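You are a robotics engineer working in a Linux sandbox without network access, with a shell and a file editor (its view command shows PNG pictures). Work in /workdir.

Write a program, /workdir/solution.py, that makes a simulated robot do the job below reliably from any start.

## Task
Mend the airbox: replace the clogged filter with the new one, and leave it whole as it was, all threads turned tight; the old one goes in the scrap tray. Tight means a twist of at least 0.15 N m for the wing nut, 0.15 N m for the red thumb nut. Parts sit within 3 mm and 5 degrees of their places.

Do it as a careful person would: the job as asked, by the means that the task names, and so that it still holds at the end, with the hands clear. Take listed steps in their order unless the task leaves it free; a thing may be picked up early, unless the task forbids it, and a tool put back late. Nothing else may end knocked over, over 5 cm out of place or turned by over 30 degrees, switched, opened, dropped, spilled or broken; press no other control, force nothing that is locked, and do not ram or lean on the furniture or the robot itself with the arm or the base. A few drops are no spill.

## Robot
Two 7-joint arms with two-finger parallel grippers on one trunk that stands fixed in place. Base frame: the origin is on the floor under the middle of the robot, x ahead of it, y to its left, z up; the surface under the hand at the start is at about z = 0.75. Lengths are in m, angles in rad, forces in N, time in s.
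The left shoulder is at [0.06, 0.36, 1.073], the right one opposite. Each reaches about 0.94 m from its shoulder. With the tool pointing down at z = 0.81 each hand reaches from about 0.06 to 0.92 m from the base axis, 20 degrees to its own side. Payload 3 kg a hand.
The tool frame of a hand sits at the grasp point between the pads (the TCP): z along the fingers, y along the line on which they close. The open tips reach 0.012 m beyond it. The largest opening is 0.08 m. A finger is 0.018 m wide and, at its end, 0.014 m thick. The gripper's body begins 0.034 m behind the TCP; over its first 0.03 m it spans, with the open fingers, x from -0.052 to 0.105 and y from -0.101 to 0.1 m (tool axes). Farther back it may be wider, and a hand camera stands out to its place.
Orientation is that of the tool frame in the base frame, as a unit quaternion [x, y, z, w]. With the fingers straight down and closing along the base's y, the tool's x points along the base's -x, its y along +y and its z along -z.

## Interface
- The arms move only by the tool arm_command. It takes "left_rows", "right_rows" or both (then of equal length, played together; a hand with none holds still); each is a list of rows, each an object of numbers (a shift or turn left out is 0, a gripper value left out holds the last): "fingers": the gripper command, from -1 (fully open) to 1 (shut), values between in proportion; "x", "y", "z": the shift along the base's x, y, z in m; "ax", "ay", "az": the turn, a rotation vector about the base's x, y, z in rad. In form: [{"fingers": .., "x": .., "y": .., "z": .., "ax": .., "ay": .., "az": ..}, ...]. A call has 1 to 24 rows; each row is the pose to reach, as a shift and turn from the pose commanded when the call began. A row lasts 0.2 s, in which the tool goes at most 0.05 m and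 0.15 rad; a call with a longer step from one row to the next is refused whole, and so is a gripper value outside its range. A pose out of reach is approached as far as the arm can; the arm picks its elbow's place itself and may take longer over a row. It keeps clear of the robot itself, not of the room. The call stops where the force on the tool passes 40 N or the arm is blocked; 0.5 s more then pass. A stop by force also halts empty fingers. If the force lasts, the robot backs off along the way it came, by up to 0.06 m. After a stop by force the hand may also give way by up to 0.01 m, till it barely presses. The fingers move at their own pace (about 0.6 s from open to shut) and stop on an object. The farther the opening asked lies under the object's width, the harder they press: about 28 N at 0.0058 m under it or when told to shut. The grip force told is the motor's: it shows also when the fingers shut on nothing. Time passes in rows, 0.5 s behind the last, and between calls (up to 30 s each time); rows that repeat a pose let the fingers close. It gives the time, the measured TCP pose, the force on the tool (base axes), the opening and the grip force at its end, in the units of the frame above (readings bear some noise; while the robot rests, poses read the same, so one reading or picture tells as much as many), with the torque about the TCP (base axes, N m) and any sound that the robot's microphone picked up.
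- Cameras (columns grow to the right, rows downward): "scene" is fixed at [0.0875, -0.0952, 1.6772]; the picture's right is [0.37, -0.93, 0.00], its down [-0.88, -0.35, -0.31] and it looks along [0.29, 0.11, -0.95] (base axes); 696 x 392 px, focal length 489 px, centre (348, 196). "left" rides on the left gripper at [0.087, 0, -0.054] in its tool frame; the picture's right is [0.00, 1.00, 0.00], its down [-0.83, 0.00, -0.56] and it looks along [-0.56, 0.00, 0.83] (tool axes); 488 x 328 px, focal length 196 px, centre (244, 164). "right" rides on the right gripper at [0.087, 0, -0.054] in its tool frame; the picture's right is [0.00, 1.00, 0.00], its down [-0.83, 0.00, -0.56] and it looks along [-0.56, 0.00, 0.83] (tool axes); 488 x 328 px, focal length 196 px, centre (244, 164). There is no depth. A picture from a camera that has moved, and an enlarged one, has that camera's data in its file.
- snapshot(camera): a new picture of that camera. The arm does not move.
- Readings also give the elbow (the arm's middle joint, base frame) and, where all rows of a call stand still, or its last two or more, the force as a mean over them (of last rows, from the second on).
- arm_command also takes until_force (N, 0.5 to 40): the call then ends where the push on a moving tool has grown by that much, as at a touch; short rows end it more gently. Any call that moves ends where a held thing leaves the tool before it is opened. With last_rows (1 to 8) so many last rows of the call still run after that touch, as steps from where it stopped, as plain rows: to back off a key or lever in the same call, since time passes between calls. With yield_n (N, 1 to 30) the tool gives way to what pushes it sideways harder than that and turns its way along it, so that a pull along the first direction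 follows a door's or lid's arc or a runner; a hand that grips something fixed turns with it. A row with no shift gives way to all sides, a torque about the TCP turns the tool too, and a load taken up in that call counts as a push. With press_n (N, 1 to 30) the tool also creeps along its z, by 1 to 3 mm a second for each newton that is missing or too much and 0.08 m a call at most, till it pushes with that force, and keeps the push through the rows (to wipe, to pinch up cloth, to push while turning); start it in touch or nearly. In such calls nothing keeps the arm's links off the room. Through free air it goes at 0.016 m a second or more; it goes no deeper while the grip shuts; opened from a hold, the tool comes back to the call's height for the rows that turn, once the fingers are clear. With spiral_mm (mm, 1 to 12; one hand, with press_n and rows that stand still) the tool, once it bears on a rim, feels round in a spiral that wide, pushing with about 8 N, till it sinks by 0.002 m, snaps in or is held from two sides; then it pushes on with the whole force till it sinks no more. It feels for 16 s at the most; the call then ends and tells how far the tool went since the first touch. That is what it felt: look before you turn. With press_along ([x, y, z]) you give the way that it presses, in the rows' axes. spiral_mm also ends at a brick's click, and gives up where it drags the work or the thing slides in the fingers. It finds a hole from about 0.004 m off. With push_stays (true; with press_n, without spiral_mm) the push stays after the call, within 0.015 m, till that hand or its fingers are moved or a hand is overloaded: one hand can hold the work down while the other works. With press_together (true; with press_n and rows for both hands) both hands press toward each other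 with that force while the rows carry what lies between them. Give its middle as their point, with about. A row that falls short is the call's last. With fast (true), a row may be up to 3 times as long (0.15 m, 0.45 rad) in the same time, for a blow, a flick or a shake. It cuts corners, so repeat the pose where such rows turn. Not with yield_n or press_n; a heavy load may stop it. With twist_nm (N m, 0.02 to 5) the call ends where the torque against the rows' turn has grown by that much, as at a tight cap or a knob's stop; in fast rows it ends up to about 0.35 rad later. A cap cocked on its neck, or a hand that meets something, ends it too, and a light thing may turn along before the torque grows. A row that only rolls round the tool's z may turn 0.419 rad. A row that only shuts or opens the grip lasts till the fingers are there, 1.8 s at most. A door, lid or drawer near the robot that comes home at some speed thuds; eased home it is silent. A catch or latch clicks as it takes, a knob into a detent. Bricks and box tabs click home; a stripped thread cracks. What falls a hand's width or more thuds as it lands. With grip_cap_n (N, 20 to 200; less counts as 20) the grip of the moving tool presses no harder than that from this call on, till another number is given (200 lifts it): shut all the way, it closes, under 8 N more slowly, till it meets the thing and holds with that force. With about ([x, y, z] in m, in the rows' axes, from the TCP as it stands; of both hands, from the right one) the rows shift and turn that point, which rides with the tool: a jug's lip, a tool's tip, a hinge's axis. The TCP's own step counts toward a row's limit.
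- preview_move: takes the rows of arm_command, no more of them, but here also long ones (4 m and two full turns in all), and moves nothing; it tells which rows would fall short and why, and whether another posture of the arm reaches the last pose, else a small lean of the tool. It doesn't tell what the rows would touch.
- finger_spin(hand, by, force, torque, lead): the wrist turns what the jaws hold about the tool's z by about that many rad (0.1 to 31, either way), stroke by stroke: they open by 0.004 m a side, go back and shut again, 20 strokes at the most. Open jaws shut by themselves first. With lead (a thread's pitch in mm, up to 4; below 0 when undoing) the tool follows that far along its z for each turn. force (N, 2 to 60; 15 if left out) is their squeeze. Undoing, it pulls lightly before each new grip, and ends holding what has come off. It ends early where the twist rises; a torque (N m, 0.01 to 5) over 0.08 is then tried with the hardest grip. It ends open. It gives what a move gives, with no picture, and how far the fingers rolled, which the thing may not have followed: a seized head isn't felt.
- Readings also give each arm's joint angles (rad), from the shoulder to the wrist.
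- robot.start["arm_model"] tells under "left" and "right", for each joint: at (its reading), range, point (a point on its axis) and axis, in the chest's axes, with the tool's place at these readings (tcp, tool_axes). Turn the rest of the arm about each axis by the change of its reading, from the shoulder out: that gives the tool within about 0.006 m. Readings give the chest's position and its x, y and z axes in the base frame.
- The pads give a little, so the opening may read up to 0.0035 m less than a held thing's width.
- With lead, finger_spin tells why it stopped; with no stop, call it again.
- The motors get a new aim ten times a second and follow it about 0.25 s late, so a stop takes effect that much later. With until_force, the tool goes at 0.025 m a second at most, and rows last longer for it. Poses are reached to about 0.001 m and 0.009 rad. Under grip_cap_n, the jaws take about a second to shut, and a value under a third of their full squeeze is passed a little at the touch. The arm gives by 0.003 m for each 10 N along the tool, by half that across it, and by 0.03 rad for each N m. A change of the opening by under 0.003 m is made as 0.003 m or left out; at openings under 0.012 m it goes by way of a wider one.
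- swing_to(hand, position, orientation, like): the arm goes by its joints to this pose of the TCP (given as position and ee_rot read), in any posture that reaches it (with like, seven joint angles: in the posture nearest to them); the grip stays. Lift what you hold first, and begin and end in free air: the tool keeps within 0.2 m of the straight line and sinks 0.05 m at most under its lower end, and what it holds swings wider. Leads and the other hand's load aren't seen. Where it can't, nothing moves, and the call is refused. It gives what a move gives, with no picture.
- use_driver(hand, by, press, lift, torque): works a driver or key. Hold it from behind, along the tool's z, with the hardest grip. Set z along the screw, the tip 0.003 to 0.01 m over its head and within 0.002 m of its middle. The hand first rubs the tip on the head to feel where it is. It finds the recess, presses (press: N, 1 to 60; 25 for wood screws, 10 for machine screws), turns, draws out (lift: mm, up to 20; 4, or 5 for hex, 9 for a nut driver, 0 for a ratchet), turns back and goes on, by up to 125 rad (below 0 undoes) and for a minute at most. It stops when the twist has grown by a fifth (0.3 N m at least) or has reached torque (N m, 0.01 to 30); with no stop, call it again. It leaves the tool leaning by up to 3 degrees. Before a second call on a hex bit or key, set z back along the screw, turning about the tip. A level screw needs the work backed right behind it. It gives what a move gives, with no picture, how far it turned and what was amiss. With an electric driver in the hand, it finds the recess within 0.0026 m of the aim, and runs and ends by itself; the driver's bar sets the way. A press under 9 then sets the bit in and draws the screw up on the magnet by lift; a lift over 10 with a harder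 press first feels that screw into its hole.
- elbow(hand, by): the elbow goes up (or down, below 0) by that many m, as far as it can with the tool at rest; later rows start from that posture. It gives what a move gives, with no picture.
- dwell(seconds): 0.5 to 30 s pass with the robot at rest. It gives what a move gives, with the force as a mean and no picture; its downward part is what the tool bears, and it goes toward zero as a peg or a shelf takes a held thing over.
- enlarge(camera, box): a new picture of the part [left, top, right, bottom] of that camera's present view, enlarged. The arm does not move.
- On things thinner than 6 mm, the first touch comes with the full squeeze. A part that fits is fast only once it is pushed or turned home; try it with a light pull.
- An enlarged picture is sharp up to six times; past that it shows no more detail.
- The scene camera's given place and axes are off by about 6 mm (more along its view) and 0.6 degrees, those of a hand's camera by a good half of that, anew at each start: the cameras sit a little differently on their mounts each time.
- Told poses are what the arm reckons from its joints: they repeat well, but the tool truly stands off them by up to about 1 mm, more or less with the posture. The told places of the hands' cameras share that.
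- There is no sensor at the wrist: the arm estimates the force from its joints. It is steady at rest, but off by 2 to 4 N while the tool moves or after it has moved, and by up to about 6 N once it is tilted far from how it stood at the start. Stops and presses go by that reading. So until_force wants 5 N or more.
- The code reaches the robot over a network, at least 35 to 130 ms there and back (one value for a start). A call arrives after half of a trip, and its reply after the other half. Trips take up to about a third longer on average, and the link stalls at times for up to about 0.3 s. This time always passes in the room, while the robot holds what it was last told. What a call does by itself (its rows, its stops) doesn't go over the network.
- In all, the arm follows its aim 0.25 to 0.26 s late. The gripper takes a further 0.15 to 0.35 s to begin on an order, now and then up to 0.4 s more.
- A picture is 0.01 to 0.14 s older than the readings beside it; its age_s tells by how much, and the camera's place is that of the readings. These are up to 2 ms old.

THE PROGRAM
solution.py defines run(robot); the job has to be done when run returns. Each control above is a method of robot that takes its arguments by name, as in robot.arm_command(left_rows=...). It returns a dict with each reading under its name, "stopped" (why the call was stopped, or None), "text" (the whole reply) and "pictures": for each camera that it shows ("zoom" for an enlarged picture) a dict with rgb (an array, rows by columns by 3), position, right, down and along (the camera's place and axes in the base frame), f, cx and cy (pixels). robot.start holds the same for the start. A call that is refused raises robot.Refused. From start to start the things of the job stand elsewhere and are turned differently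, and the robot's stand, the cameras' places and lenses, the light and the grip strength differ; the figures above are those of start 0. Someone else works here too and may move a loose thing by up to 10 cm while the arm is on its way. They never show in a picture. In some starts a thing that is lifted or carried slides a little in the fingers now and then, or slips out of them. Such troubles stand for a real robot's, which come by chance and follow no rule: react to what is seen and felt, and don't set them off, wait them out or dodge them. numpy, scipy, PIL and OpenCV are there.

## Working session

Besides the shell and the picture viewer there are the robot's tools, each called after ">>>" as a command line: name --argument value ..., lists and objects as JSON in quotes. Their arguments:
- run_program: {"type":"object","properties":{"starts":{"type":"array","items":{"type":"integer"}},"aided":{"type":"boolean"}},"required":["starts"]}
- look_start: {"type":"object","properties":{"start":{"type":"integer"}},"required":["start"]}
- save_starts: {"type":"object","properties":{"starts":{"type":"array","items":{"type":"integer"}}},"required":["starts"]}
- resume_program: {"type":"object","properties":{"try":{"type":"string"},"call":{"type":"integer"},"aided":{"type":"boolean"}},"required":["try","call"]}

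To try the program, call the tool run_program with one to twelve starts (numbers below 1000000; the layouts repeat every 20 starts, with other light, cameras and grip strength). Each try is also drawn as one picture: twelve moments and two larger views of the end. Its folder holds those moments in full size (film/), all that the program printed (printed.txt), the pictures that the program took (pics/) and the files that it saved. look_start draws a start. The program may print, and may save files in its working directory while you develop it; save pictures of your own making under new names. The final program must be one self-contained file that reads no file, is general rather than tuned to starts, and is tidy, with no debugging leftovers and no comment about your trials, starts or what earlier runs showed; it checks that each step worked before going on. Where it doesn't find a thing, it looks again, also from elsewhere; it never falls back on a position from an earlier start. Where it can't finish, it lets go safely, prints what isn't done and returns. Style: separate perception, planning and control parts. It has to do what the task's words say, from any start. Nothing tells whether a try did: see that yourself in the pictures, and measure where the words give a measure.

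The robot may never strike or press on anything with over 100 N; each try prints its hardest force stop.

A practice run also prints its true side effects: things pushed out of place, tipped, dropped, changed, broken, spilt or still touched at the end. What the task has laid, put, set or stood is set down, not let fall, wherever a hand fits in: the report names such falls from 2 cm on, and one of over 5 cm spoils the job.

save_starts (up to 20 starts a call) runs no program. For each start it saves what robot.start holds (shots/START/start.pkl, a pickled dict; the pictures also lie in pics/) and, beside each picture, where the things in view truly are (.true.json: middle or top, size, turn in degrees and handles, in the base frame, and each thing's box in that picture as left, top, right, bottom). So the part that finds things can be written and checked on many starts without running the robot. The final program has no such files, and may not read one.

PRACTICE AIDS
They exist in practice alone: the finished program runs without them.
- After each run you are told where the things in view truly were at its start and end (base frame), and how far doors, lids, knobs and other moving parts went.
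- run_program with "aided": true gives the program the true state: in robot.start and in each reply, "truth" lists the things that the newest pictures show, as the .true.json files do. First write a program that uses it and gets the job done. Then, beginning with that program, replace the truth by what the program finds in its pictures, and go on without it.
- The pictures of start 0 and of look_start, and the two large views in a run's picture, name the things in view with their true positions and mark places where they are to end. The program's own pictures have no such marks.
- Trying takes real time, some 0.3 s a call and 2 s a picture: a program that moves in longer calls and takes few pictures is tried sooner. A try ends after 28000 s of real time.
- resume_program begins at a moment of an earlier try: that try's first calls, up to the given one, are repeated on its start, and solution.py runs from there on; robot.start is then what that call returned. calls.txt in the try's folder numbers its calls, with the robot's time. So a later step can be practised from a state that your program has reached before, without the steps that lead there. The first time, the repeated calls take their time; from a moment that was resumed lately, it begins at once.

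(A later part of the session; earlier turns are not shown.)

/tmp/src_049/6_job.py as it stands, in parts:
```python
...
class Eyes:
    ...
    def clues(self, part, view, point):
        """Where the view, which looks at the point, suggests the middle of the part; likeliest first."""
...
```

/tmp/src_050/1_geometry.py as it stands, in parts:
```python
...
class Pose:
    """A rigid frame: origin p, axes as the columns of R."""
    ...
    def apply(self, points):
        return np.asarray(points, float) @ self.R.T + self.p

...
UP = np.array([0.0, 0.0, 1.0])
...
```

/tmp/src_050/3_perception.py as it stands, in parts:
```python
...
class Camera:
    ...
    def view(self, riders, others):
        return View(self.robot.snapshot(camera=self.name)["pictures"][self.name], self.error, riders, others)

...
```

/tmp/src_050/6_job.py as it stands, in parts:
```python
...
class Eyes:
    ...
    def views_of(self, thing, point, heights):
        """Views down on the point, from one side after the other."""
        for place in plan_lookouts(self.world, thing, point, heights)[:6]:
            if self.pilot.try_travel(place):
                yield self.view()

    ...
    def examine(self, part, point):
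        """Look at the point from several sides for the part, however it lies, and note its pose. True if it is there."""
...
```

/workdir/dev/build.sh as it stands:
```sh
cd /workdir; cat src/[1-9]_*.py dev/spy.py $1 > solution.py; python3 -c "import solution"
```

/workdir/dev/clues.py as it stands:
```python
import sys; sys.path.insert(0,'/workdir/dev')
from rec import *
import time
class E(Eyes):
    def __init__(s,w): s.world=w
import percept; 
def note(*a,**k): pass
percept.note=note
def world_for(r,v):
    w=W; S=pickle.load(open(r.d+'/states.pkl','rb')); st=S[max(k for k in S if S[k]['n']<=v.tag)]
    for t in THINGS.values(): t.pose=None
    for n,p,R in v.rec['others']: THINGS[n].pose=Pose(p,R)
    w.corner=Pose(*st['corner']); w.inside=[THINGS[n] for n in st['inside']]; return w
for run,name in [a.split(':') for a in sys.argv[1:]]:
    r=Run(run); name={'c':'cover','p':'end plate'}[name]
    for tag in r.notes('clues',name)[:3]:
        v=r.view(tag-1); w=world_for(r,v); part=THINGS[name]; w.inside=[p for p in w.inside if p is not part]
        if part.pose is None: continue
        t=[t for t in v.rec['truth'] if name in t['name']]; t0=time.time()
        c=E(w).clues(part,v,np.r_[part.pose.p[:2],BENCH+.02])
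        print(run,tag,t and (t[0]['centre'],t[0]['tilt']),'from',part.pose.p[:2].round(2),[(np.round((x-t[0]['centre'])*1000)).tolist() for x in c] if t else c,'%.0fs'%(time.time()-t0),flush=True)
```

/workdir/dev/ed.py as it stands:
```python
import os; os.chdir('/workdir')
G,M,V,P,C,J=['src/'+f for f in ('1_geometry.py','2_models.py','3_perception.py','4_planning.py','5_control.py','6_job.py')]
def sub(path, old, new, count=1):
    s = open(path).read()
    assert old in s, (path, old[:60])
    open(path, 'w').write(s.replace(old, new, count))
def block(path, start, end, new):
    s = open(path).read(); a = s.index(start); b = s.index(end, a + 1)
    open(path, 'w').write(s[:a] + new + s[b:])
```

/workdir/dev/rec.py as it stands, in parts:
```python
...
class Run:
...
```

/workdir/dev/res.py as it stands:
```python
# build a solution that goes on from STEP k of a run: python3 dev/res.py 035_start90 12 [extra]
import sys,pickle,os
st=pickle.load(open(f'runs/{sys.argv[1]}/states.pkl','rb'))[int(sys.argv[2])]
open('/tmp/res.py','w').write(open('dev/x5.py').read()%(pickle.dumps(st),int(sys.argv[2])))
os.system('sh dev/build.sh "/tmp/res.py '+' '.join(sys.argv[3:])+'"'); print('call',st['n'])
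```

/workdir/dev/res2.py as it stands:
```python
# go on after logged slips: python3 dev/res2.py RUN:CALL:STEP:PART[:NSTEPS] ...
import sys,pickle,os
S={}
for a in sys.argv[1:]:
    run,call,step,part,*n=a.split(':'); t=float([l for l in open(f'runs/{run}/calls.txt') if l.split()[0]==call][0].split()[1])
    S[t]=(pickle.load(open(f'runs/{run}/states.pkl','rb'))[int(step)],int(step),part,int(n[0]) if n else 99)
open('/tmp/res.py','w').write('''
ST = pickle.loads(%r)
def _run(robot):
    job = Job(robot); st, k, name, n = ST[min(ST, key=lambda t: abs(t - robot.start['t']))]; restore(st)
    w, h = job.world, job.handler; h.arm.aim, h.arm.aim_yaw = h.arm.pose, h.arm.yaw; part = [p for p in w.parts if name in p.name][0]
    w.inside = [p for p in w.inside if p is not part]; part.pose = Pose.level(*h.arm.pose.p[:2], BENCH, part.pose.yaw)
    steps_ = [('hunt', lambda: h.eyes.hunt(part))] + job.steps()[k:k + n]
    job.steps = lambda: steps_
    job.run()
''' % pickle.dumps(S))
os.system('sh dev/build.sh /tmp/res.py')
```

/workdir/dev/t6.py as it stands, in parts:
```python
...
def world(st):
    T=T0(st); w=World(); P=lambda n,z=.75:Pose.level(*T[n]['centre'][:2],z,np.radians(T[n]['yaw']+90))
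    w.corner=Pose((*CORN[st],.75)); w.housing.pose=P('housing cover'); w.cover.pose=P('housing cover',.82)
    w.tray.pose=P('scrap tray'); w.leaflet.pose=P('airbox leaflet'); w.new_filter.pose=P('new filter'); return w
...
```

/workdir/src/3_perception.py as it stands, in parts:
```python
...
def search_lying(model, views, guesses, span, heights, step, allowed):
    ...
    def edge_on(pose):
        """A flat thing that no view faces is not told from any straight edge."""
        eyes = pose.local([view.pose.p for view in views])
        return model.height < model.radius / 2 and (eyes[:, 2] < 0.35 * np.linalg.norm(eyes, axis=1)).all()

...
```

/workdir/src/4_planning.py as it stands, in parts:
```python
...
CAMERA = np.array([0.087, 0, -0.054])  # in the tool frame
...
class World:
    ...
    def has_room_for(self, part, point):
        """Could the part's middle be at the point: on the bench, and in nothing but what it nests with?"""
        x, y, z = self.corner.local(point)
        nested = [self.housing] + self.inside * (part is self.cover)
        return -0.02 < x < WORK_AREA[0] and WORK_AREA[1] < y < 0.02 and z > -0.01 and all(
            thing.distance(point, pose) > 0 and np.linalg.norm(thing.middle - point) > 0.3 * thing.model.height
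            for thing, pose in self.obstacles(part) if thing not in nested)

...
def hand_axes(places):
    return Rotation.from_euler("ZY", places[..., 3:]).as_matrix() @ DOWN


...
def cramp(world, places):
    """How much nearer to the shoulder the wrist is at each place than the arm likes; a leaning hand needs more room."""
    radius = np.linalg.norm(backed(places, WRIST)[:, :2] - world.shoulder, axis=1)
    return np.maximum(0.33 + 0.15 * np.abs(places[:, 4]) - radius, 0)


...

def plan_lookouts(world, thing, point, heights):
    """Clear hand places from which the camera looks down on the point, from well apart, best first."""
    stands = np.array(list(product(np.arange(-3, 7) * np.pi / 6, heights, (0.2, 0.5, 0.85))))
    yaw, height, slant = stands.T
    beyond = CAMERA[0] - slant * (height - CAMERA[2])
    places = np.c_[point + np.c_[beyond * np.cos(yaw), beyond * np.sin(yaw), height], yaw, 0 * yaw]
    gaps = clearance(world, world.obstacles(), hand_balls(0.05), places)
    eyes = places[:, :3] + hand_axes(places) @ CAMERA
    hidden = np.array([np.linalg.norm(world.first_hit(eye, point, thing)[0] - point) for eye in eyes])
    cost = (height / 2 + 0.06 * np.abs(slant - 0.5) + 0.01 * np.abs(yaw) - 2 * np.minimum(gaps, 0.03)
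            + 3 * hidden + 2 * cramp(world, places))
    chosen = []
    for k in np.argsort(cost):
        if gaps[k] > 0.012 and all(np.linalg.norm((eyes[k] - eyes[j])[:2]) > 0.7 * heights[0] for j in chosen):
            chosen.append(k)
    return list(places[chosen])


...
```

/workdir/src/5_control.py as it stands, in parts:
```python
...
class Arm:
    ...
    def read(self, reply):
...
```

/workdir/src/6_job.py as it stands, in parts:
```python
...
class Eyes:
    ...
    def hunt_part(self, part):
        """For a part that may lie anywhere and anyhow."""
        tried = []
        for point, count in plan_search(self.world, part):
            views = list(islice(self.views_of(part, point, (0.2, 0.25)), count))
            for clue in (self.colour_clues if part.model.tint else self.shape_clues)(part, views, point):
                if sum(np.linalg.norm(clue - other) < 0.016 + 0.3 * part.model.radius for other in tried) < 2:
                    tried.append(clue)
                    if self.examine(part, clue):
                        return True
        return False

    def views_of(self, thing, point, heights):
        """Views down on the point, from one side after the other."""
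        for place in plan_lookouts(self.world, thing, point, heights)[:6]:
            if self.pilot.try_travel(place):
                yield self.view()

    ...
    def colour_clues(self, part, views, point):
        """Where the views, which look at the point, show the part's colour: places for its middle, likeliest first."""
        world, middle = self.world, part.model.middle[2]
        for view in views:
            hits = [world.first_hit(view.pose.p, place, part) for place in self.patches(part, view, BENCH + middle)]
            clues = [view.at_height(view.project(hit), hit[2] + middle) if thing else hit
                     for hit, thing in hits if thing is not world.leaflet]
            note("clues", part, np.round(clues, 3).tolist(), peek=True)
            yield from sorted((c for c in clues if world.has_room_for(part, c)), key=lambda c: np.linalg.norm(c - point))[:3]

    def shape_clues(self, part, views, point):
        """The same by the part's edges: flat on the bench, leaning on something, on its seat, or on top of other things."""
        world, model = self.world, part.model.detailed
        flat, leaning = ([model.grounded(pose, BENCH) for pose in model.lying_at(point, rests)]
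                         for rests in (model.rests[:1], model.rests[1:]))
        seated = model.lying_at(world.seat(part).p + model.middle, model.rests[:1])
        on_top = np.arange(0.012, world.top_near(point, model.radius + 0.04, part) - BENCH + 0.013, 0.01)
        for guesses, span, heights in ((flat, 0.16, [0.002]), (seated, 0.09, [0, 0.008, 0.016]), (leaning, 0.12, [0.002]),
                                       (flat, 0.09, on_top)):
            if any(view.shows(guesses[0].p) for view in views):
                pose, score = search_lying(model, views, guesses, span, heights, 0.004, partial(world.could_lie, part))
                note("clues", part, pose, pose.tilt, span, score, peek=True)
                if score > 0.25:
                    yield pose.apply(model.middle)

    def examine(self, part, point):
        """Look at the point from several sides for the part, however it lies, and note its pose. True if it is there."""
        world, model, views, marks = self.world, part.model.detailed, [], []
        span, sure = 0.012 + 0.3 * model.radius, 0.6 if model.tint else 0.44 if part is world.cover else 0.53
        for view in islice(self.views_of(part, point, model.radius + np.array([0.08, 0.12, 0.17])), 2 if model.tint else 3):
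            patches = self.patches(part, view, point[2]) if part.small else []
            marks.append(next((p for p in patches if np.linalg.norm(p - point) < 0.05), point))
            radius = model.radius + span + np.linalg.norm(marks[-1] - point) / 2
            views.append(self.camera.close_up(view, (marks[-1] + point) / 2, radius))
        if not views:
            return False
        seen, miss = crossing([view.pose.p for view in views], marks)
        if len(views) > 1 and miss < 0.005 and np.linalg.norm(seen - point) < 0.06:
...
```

>>> resume_program --try "049_start101" --call 411 --aided true

```text
start 101: the program ran to its end; ended at 910 s after 117 calls; force stops 0; side effects: none; picture: runs/050_start101/film.png
truly, at the start (base frame, m): air filter housing middle [0.394, -0.065, 0.795], turned -104.0 degrees; new filter middle [0.385, -0.295, 0.779], turned -45.0 degrees; housing cover middle [0.38, -0.062, 0.836], turned -104.0 degrees; red thumb nut middle [0.4, 0.016, 0.833], turned -104.0 degrees; red thumb nut middle [0.361, -0.14, 0.833], turned -104.0 degrees; scrap tray top [0.413, 0.193, 0.754], turned -81.0 degrees; airbox leaflet middle [0.656, 0.054, 0.883], turned -86.0 degrees; scrap tray middle [0.413, 0.193, 0.765], turned -81.0 degrees
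truly, at the end (base frame, m): air filter housing middle [0.395, -0.065, 0.795], turned -104.0 degrees; new filter middle [0.381, -0.061, 0.783], turned -103.0 degrees; filter end plate middle [0.381, -0.062, 0.819], turned -107.0 degrees; housing cover middle [0.566, -0.272, 0.766], turned 0.0 degrees; wing nut middle [0.52, 0.073, 0.758], turned -90.0 degrees; red thumb nut middle [0.297, 0.208, 0.759], turned 128.0 degrees; red thumb nut middle [0.52, 0.148, 0.759], turned 134.0 degrees; clogged filter middle [0.413, 0.192, 0.783], turned -90.0 degrees; scrap tray top [0.413, 0.193, 0.754], turned -81.0 degrees
Looking for the end plate.
Looking for the end plate.
The airbox is mended.
cpu 101
```

```bash
cd /workdir && grep -v "^  c" runs/050_start101/log.txt | cut -c1-190 | head -24; grep -A14 "^pinch" runs/050_start101/log.txt | cut -c1-130
```

```text
STEP c0 11
HUNT c0 end plate
STALE c5 end plate [ 0.38 -0.06] -> [0.419, -0.106, 0.792] -78.0 68
clues c10 end plate at[0.538, -0.071, 0.7474] yaw0.3 err[119.99  35.57 -37.21] tyaw12.0 tilt68 0.1546 0.1600 0.1628 T([0.419, -0.106, 0.792], -78.0, 68) H([0.395, -0.066], -104.0)
clues c11 end plate at[0.382, -0.0577, 0.8124] yaw-0.4 err[-37.03  49.18  27.81] tyaw12.0 tilt68 0.1174 0.0900 0.3554 T([0.419, -0.106, 0.792], -78.0, 68) H([0.395, -0.066], -104.0)
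examined c23 end plate at[0.3783, -0.0669, 0.8067] yaw-155.8 err[-44.6   37.14  20.85] tyaw12.0 tilt68 0.6109 [0.382, -0.0568, 0.8198] 0.3268
clues c24 end plate at[0.4148, -0.1007, 0.7902] yaw-41.6 err[1.12 0.67 0.69] tyaw12.0 tilt68 1.2276 0.1200 0.4793 T([0.419, -0.106, 0.792], -78.0, 68) H([0.395, -0.066], -104.0)
examined c34 end plate at[0.4145, -0.1003, 0.7899] yaw-44.0 err[0.36 1.04 1.18] tyaw12.0 tilt68 1.1191 [0.4201, -0.1053, 0.7927] 0.5945
STEP c34 12
pinch c38 end plate [0.409, -0.095, 0.827, 0.807, 0.0]
stood c47 end plate -0.0032 0.0028 T([0.432, -0.274, 0.789], -91.0, 90) H([0.395, -0.066], -104.0)
STALE c51 end plate [ 0.38 -0.27] -> [0.404, -0.274, 0.757] -15.0 0
laid c51 end plate T([0.404, -0.274, 0.757], -15.0, 0) H([0.395, -0.066], -104.0)
HUNT c51 end plate
clues c67 end plate at[0.4051, -0.2739, 0.7501] yaw-0.1 err[ 1.02 -0.05  0.58] tyaw75.0 tilt0 0.0223 0.1600 0.4967 T([0.404, -0.274, 0.757], -15.0, 0) H([0.395, -0.066], -104.0)
examined c79 end plate at[0.4048, -0.2735, 0.7503] yaw3.9 err[0.78 0.37 0.77] tyaw75.0 tilt0 0.0111 [0.405, -0.274, 0.7576] 0.7615
straightened c87 [ 0.73 -0.36  0.02  2.68  0.01  0.82  0.74]
sight c92 end plate at[0.404, -0.2733, 0.75] yaw3.9 err[-0.01  0.71  0.5 ] tyaw75.0 tilt0 0.6843
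grip c93 end plate [0.404, -0.273, 0.767, 1.377, 0.0]
sight c102 housing at[0.3814, -0.0618, 0.75] yaw-13.2 err[0.   1.01 0.  ] tyaw-14.0 tilt0 0.7601
hold c103 end plate at[0.3802, -0.0619, 0.8644] yaw-13.3 err[ 0.24  0.18 -0.12] tyaw-17.0 tilt0 0.7661 p[ 0.26 -0.53 16.53] r[ 0.    0.16 -0.  ]
fit c109 end plate -0.0002 [-0.45  0.44]
sight c113 end plate at[0.381, -0.0614, 0.812] yaw-13.2 err[-0.05  0.59  0.5 ] tyaw-17.0 tilt0 0.6616
pinch c38 end plate [0.409, -0.095, 0.827, 0.807, 0.0]
  c39 t775 n5 {'until_force': 8} p[0.4094, -0.0961, 0.8489] y0.80 F[0.1, -0.5, -0.1] Mz0.22 w0.0242 g0.0 q0.1,0.0  
  c40 t777 n6 {'until_force': 8} p[0.4088, -0.0949, 0.8268] y0.80 F[-0.6, 0.6, -1.9] Mz0.2 w0.0242 g0.1 q0.2,0.0  
  c41 t778 n1  p[0.4096, -0.0945, 0.8304] y0.80 F[-2.5, 0.2, 9.4] Mz0.0 w0.0028 g37.6 q0.2,0.0  
  c42 t781 n13  p[0.4095, -0.0948, 0.9275] y0.80 F[-0.5, -0.5, -2.1] Mz0.04 w0.0028 g36.3 q-0.1,0.0  
  c43 t784 n6  p[0.425, -0.2725, 0.9275] y1.57 F[0.0, 0.2, -1.6] Mz-0.02 w0.0028 g37.0 q-0.3,-0.3  
  c44 t785 n3  p[0.4261, -0.2727, 0.8492] y1.57 F[-0.6, 0.2, -2.3] Mz0.16 w0.0028 g37.3 q-0.0,-0.3  
  c45 t786 n4 {'until_force': 7} p[0.426, -0.2723, 0.834] y1.57 F[-0.7, 0.5, -1.1] Mz0.19 w0.0028 g37.5 q0.1,-0.3  
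  c46 t788 n7 {'until_force': 6} p[0.4259, -0.2723, 0.8264] y1.57 F[-0.1, -1.1, 1.1] Mz0.31 w0.0028 g37.2 q0.1,-0.2  
stood c47 end plate -0.0032 0.0028 T([0.432, -0.274, 0.789], -91.0, 90) H([0.395, -0.066], -104.0)
  c48 t789 n1  p[0.4261, -0.2722, 0.8253] y1.57 F[0.5, -0.9, -1.2] Mz0.29 w0.0236 g0.1 q0.1,-0.2  
  c49 t794 n17 {'until_force': 12} p[0.3304, -0.2724, 0.7897] y1.57 F[-0.3, 2.0, -0.7] Mz0.07 w0.0236 g0.0 q0.1,-0.0  
  c50 t798 n4  p[0.3308, -0.2722, 0.8348] y1.57 F[-0.4, 0.9, -0.7] Mz0.12 w0.0236 g0.1 q0.8,-1.6  
STALE c51 end plate [ 0.38 -0.27] -> [0.404, -0.274, 0.757] -15.0 0
laid c51 end plate T([0.404, -0.274, 0.757], -15.0, 0) H([0.395, -0.066], -104.0)
```

>>> resume_program --try "049_start104" --call 429 --aided true

```text
start 104: the program ran to its end; ended at 1439 s after 262 calls; force stops 0; side effects: none; picture: runs/051_start104/film.png
truly, at the start (base frame, m): air filter housing middle [0.531, 0.0, 0.795], turned -102.0 degrees; new filter middle [0.561, -0.269, 0.779], turned 127.0 degrees; housing cover middle [0.517, 0.003, 0.836], turned -102.0 degrees; red thumb nut middle [0.534, 0.081, 0.833], turned -102.0 degrees; red thumb nut middle [0.5, -0.075, 0.833], turned -102.0 degrees; scrap tray top [0.535, 0.227, 0.754], turned -123.0 degrees; airbox leaflet middle [0.816, -0.068, 0.883], turned -85.0 degrees; scrap tray middle [0.535, 0.227, 0.765], turned -123.0 degrees
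truly, at the end (base frame, m): air filter housing middle [0.532, -0.001, 0.795], turned -101.0 degrees; new filter middle [0.561, -0.269, 0.779], turned 127.0 degrees; filter end plate middle [0.622, -0.061, 0.788], turned -102.0 degrees; housing cover middle [0.505, -0.403, 0.766], turned -15.0 degrees; wing nut middle [0.489, -0.222, 0.758], turned 150.0 degrees; red thumb nut middle [0.428, 0.288, 0.759], turned 114.0 degrees; red thumb nut middle [0.444, -0.223, 0.759], turned 111.0 degrees; clogged filter middle [0.518, 0.002, 0.783], turned -101.0 degrees; scrap tray top [0.535, 0.227, 0.754], turned -123.0 degrees; scrap tray middle [0.535, 0.227, 0.765], turned -123.0 degrees
Looking for the end plate.
Stopped: the end plate was not found.
Not done: hunt; take off the wing nut.
cpu 486
```

```bash
cd /workdir && grep -v "^  c" runs/051_start104/log.txt | sed 's/ H(.*//; s/end plate//; s/at\[[^]]*\] yaw[-0-9.]* //; s/tyaw[-0-9.]* //; s/T(\[0.622.*/T/' | cut -c1-130 | head -60; grep "^  c" runs/051_start104/log.txt | head -8 | cut -c1-80
```

```text
STEP c0 11
HUNT c0 
STALE c3  [ 0.67 -0.18] -> [0.622, -0.061, 0.788] -102.0 66
clues c9  err[ 55.51   7.7  -28.41] tilt66 0.1211 0.1600 0.1224 T
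clues c10  err[-115.91   52.53   30.09] tilt66 0.0388 0.0900 0.2406 T
clues c11  err[-0.86  0.47  0.05] tilt66 1.1196 0.1200 0.4927 T
examined c22  err[-18.33  -0.72   6.43] tilt66 1.1044 [0.6211, -0.0605, 0.788] 0.1878
clues c23  err[ 21.26 -66.51 -24.96] tilt66 0.0431 0.0900 0.0990 T
clues c32  err[ 55.99   4.66 -26.63] tilt66 0.0505 0.1600 0.1335 T
clues c33  err[-112.35   48.73   31.55] tilt66 0.0852 0.0900 0.1911 T
clues c34  err[ 0.04 -1.16  1.9 ] tilt66 1.2023 0.1200 0.5048 T
examined c45  err[ 7.21 -0.9  -0.4 ] tilt66 1.1240 [0.622, -0.0622, 0.7899] 0.2032
clues c46  err[ 66.27 -86.93 -20.27] tilt66 0.2473 0.0900 0.1055 T
clues c55  err[-22.12 -81.03 -31.92] tilt66 0.0749 0.1600 0.0839 T
clues c56  err[-107.43   48.31   31.07] tilt66 0.1011 0.0900 0.2357 T
clues c57  err[-236.14 -152.96   -2.14] tilt66 1.2899 0.1200 0.3952 T
examined c68  err[-244.97 -165.89    5.04] tilt66 1.3742 [0.3859, -0.214, 0.7859] 0.1682
clues c69  err[ -77.39 -202.91   39.42] tilt66 0.0548 0.0900 0.2125 T
clues c80  err[  72.91 -192.65  -32.39] tilt66 0.1709 0.1600 0.1250 T
clues c81  err[-76.23  16.22  50.  ] tilt66 0.0952 0.0900 0.3125 T
examined c91  err[-100.02   38.88   53.1 ] tilt66 0.3517 [0.5458, -0.0448, 0.838] 0.1824
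clues c92  err[ 161.87 -235.45   -1.73] tilt66 1.1100 0.1200 0.2706 T
examined c104  1.4006 [0.7839, -0.2965, 0.7863] 0.1919
clues c105  0.0551 0.0900 0.1210 TNone
clues c117  err[-17.75 -18.86 -28.89] tilt66 0.0733 0.1600 0.1446 T
clues c118  err[-100.53   63.3    28.87] tilt66 0.1005 0.0900 0.2098 T
clues c119  err[-0.1  -0.24  1.41] tilt66 1.1310 0.1200 0.5205 T
clues c120  err[105.26  48.82  50.62] tilt66 0.1737 0.0900 0.1565 T
clues c129  0.1734 0.1600 0.1129 TNone
clues c130  0.0820 0.0900 0.3184 TNone
examined c141  err[-124.    125.64   49.51] tilt66 0.1625 [0.4962, 0.0604, 0.8313] 0.1490
clues c142  err[-220.06 -314.91    5.87] tilt66 1.4838 0.1200 0.3962 T
examined c153  err[-219.52 -319.63   -0.59] tilt66 1.3878 [0.4019, -0.3759, 0.7939] 0.1802
clues c154  err[-185.13 -308.59   16.32] tilt66 0.1576 0.0900 0.1274 T
clues c163  err[ -8.54  26.92 -29.69] tilt66 0.1467 0.1600 0.2615 T
examined c174  err[ -9.72   4.71 -33.9 ] tilt66 0.6047 [0.6135, -0.0341, 0.7583] 0.1552
clues c175  err[-104.89   59.37   30.63] tilt66 0.1777 0.0900 0.2390 T
clues c176  err[-149.51   71.84   -3.79] tilt66 1.2329 0.1200 0.3551 T
examined c188  err[-131.85   96.05    9.07] tilt66 1.3639 [0.4725, 0.0108, 0.7842] 0.1277
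clues c189  err[-232.35   30.91   -2.09] tilt66 0.0078 0.0900 0.1409 T
clues c197  0.1428 0.1600 0.1092 TNone
clues c198  0.2650 0.0900 0.6215 TNone
examined c208  err[-61.2   46.82  -1.42] tilt66 0.8548 [0.5404, -0.0392, 0.7727] 0.1526
clues c209  err[ 32.46 388.38  -9.32] tilt66 0.7982 0.1200 0.3647 T
examined c218  0.6204 [0.6545, 0.3274, 0.7787] 0.1325
clues c219  0.2162 0.0900 0.1286 TNone
clues c231  0.1746 0.1600 0.1354 TNone
clues c232  0.0727 0.0900 0.3281 TNone
examined c243  err[-110.96   69.66   26.93] tilt66 0.6112 [0.5349, -0.0056, 0.8134] 0.2877
clues c244  err[-77.38 336.24  -1.46] tilt66 0.9482 0.1200 0.3817 T
examined c257  0.8523 [0.5446, 0.2752, 0.7865] 0.2065
clues c258  0.1096 0.0900 0.2122 TNone
TROUBLE c258 Traceback (most recent call last):
  File "solution.py", line 2498, in run
    to_do[0][1]()
    ~~~~~~~~~~~^^
  File "solution.py", line 2616, in <lambda>
    steps_ = [('hunt', lambda: h.eyes.hunt(part))] + job.steps()[k:k + n]
                               ~~~~~~~~~~~^^^^^^
  File "solution.py", line 1752, in hunt
  c1 t760 n2  p[0.6692, -0.1784, 0.9701] y-0.01 F[-0.7, -0.7, -1.7] Mz-0.13 w0.0
  c2 t761 n2  p[0.6288, -0.1784, 0.9692] y0.00 F[0.7, 0.4, 0.0] Mz-0.17 w0.044 g
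  c4 t764 n12  p[0.6689, -0.2183, 0.9693] y1.57 F[-0.3, 2.0, 0.5] Mz-0.15 w0.044
  c6 t768 n12  p[0.7092, -0.1792, 0.9692] y-3.14 F[-0.8, 1.2, -1.4] Mz-0.12 w0.0
  c7 t768 n0 {'hand': 'right', 'by': 0.3} p[0.7091, -0.1789, 0.9695] y-3.14 F[-0
  c12 t786 n12  p[0.6657, -0.1197, 0.9699] y1.57 F[0.2, -0.1, -0.2] Mz-0.14 w0.0
  c13 t789 n12  p[0.6209, -0.0606, 0.9695] y-0.01 F[1.5, 1.6, -0.4] Mz-0.08 w0.0
  c14 t790 n3  p[0.6209, -0.0603, 0.9074] y-0.00 F[-0.1, 2.1, 1.5] Mz-0.02 w0.04
```

```bash
cd /workdir && cat > /tmp/e8.py <<'EOF'
import sys; sys.path.insert(0,'/workdir/dev')
from ed import *
sub(P, '''def plan_lookouts(world, thing, point, heights):
    """Clear hand places from which the camera looks down on the point, from well apart, best first."""''',
'''def plan_lookouts(world, thing, point, heights, axis):
    """Clear hand places from which the camera looks down on the point, and at a face with that axis; well apart, best first."""''')
sub(P, '''    cost = (height / 2 + 0.06 * np.abs(slant - 0.5) + 0.01 * np.abs(yaw) - 2 * np.minimum(gaps, 0.03)
            + 3 * hidden + 2 * cramp(world, places))''', '''    facing = (eyes - point) @ axis / np.linalg.norm(eyes - point, axis=1)
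    cost = (height / 2 + 0.06 * np.abs(slant - 0.5) + 0.01 * np.abs(yaw) - 2 * np.minimum(gaps, 0.03)
            + 3 * hidden + 2 * cramp(world, places) + 0.5 * np.maximum(0.55 - facing, 0))''')
sub(J, '''    def views_of(self, thing, point, heights):''', '''    def views_of(self, thing, point, heights, axis=UP):''')
sub(J, "plan_lookouts(self.world, thing, point, heights)[:6]", "plan_lookouts(self.world, thing, point, heights, axis)[:6]")
sub(J, '''            for clue in (self.colour_clues if''', '''            for clue, axis in (self.colour_clues if''')
sub(J, "if self.examine(part, clue):", "if self.examine(part, clue, axis):")
sub(J, '''        """Where the views, which look at the point, show the part's colour: places for its middle, likeliest first."""''',
 '''        """Where the views, which look at the point, show the part's colour: guesses at its middle and axis, likeliest first."""''')
sub(J, '''            yield from sorted((c for c in clues if world.has_room_for(part, c)), key=lambda c: np.linalg.norm(c - point))[:3]
''', '''            clues = sorted((c for c in clues if world.has_room_for(part, c)), key=lambda c: np.linalg.norm(c - point))
            yield from product(clues[:3], [UP])
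''')
sub(J, "yield pose.apply(model.middle)\n", "yield pose.apply(model.middle), pose.R[:, 2]\n")
sub(J, "def examine(self, part, point):", "def examine(self, part, point, axis=UP):")
sub(J, "np.array([0.08, 0.12, 0.17])), 2 if", "np.array([0.08, 0.12, 0.17]), axis), 2 if")
sub(V, "eyes[:, 2] < 0.35 *", "eyes[:, 2] < 0.3 *")
EOF
python3 /tmp/e8.py; awk 'length>128{print FILENAME": "FNR}' src/*.py; cat > /tmp/t7.py <<'EOF'
src=open('/workdir/dev/clues.py').read().split("for run,name in")[0]; exec(src)
for run,tag,c,ax in (('049_start101',577,(0.419,-0.106,0.794),(0.6882,-0.6241,0.37)),('049_start104',553,(0.622,-0.061,0.790),(0.9157,-0.0936,0.3907))):
    r=Run(run); part=THINGS['end plate']; v=r.view(tag); w=world_for(r,v); w.inside=[p for p in w.inside if p is not part]; c=np.array(c); ax=np.array(ax); part.pose=Pose(c)
    for a in (UP,ax):
        L=np.array(plan_lookouts(w,part,c,0.04+np.array([.08,.12,.17]),a)[:4]); e=L[:,:3]+hand_axes(L)@CAMERA-c
        print(run,(e@ax/np.linalg.norm(e,axis=1)).round(2),np.linalg.norm(e,axis=1).round(2),L[:,3].round(1))
EOF
python3 /tmp/t7.py; python3 dev/res2.py 049_start104:429:4:plate:0 049_start106:202:3:cover:1; sed -i "s/steps_ = \[('hunt', lambda: h.eyes.hunt(part))\]/steps_ = [('hunt', lambda: h.eyes.hunt(part))] + [('aside', lambda: h.set_aside(part))] * (n == 0)/" dev/res2.py; python3 dev/res2.py 049_start104:429:4:plate:0 049_start106:202:3:cover:0
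```

```text
src/6_job.py: 200
049_start101 [ 0.02  0.42 -0.06  0.73] [0.19 0.19 0.19 0.19] [ 0.   1.  -1.   2.1]
049_start101 [0.61 0.74 0.85 0.73] [0.19 0.19 0.23 0.23] [1.6 2.6 2.1 3.1]
049_start104 [-0.06  0.11  0.18  0.59] [0.19 0.19 0.19 0.19] [ 0.  -1.   1.   2.1]
049_start104 [0.59 0.76 0.84 0.65] [0.19 0.19 0.23 0.28] [2.1 3.1 2.6 2.1]
```

>>> resume_program --try "049_start104" --call 429 --aided true

```text
start 104: the program ran to its end; ended at 943 s after 105 calls; force stops 0; side effects: none; picture: runs/052_start104/film.png
truly, at the start (base frame, m): air filter housing middle [0.531, 0.0, 0.795], turned -102.0 degrees; new filter middle [0.561, -0.269, 0.779], turned 127.0 degrees; housing cover middle [0.517, 0.003, 0.836], turned -102.0 degrees; red thumb nut middle [0.534, 0.081, 0.833], turned -102.0 degrees; red thumb nut middle [0.5, -0.075, 0.833], turned -102.0 degrees; scrap tray top [0.535, 0.227, 0.754], turned -123.0 degrees; airbox leaflet middle [0.816, -0.068, 0.883], turned -85.0 degrees; scrap tray middle [0.535, 0.227, 0.765], turned -123.0 degrees
truly, at the end (base frame, m): air filter housing middle [0.532, -0.001, 0.795], turned -101.0 degrees; new filter middle [0.561, -0.269, 0.779], turned 127.0 degrees; filter end plate middle [0.655, -0.178, 0.757], turned 51.0 degrees; housing cover middle [0.505, -0.403, 0.766], turned -15.0 degrees; wing nut middle [0.489, -0.222, 0.758], turned 150.0 degrees; red thumb nut middle [0.428, 0.288, 0.759], turned 114.0 degrees; red thumb nut middle [0.444, -0.223, 0.759], turned 111.0 degrees; clogged filter middle [0.518, 0.002, 0.783], turned -101.0 degrees; scrap tray top [0.535, 0.227, 0.754], turned -123.0 degrees
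Looking for the end plate.
The airbox is mended.
cpu 80
```

>>> resume_program --try "049_start106" --call 202 --aided true

```text
start 106: the program ran to its end; ended at 658 s after 84 calls; force stops 0; side effects: none; picture: runs/053_start106/film.png
truly, at the start (base frame, m): air filter housing middle [0.358, -0.081, 0.795], turned -100.0 degrees; new filter middle [0.355, -0.277, 0.779], turned -106.0 degrees; housing cover middle [0.344, -0.078, 0.836], turned -100.0 degrees; red thumb nut middle [0.359, 0.0, 0.833], turned -100.0 degrees; red thumb nut middle [0.33, -0.157, 0.833], turned -100.0 degrees; scrap tray top [0.391, 0.166, 0.754], turned -86.0 degrees; airbox leaflet middle [0.608, -0.136, 0.883], turned -93.0 degrees; scrap tray middle [0.391, 0.166, 0.765], turned -86.0 degrees
truly, at the end (base frame, m): air filter housing middle [0.359, -0.08, 0.795], turned -100.0 degrees; new filter middle [0.355, -0.277, 0.779], turned -106.0 degrees; filter end plate middle [0.345, -0.077, 0.819], turned -100.0 degrees; housing cover middle [0.445, -0.424, 0.766], turned -43.0 degrees; wing nut middle [0.345, -0.077, 0.835], turned -100.0 degrees; red thumb nut middle [0.492, 0.057, 0.759], turned 139.0 degrees; red thumb nut middle [0.505, 0.117, 0.759], turned 109.0 degrees; clogged filter middle [0.345, -0.077, 0.783], turned -100.0 degrees; scrap tray top [0.391, 0.166, 0.754], turned -86.0 degrees
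Looking for the cover.
The airbox is mended.
cpu 259
```

```bash
cd /workdir && sed -n 200p src/6_job.py && python3 - <<'EOF'
import sys; sys.path.insert(0,'/workdir/dev')
from ed import *
sub(J, '''        for view in islice(self.views_of(part, point, model.radius + np.array([0.08, 0.12, 0.17]), axis), 2 if model.tint else 3):
''', '''        heights = model.radius + np.array([0.08, 0.12, 0.17])
        for view in islice(self.views_of(part, point, heights, axis), 2 if model.tint else 3):
''')
EOF
rm -rf /tmp/src_054; cp -r src /tmp/src_054; sh dev/build.sh dev/drop.py
```

```text
        for view in islice(self.views_of(part, point, model.radius + np.array([0.08, 0.12, 0.17]), axis), 2 if model.tint else 3):
```

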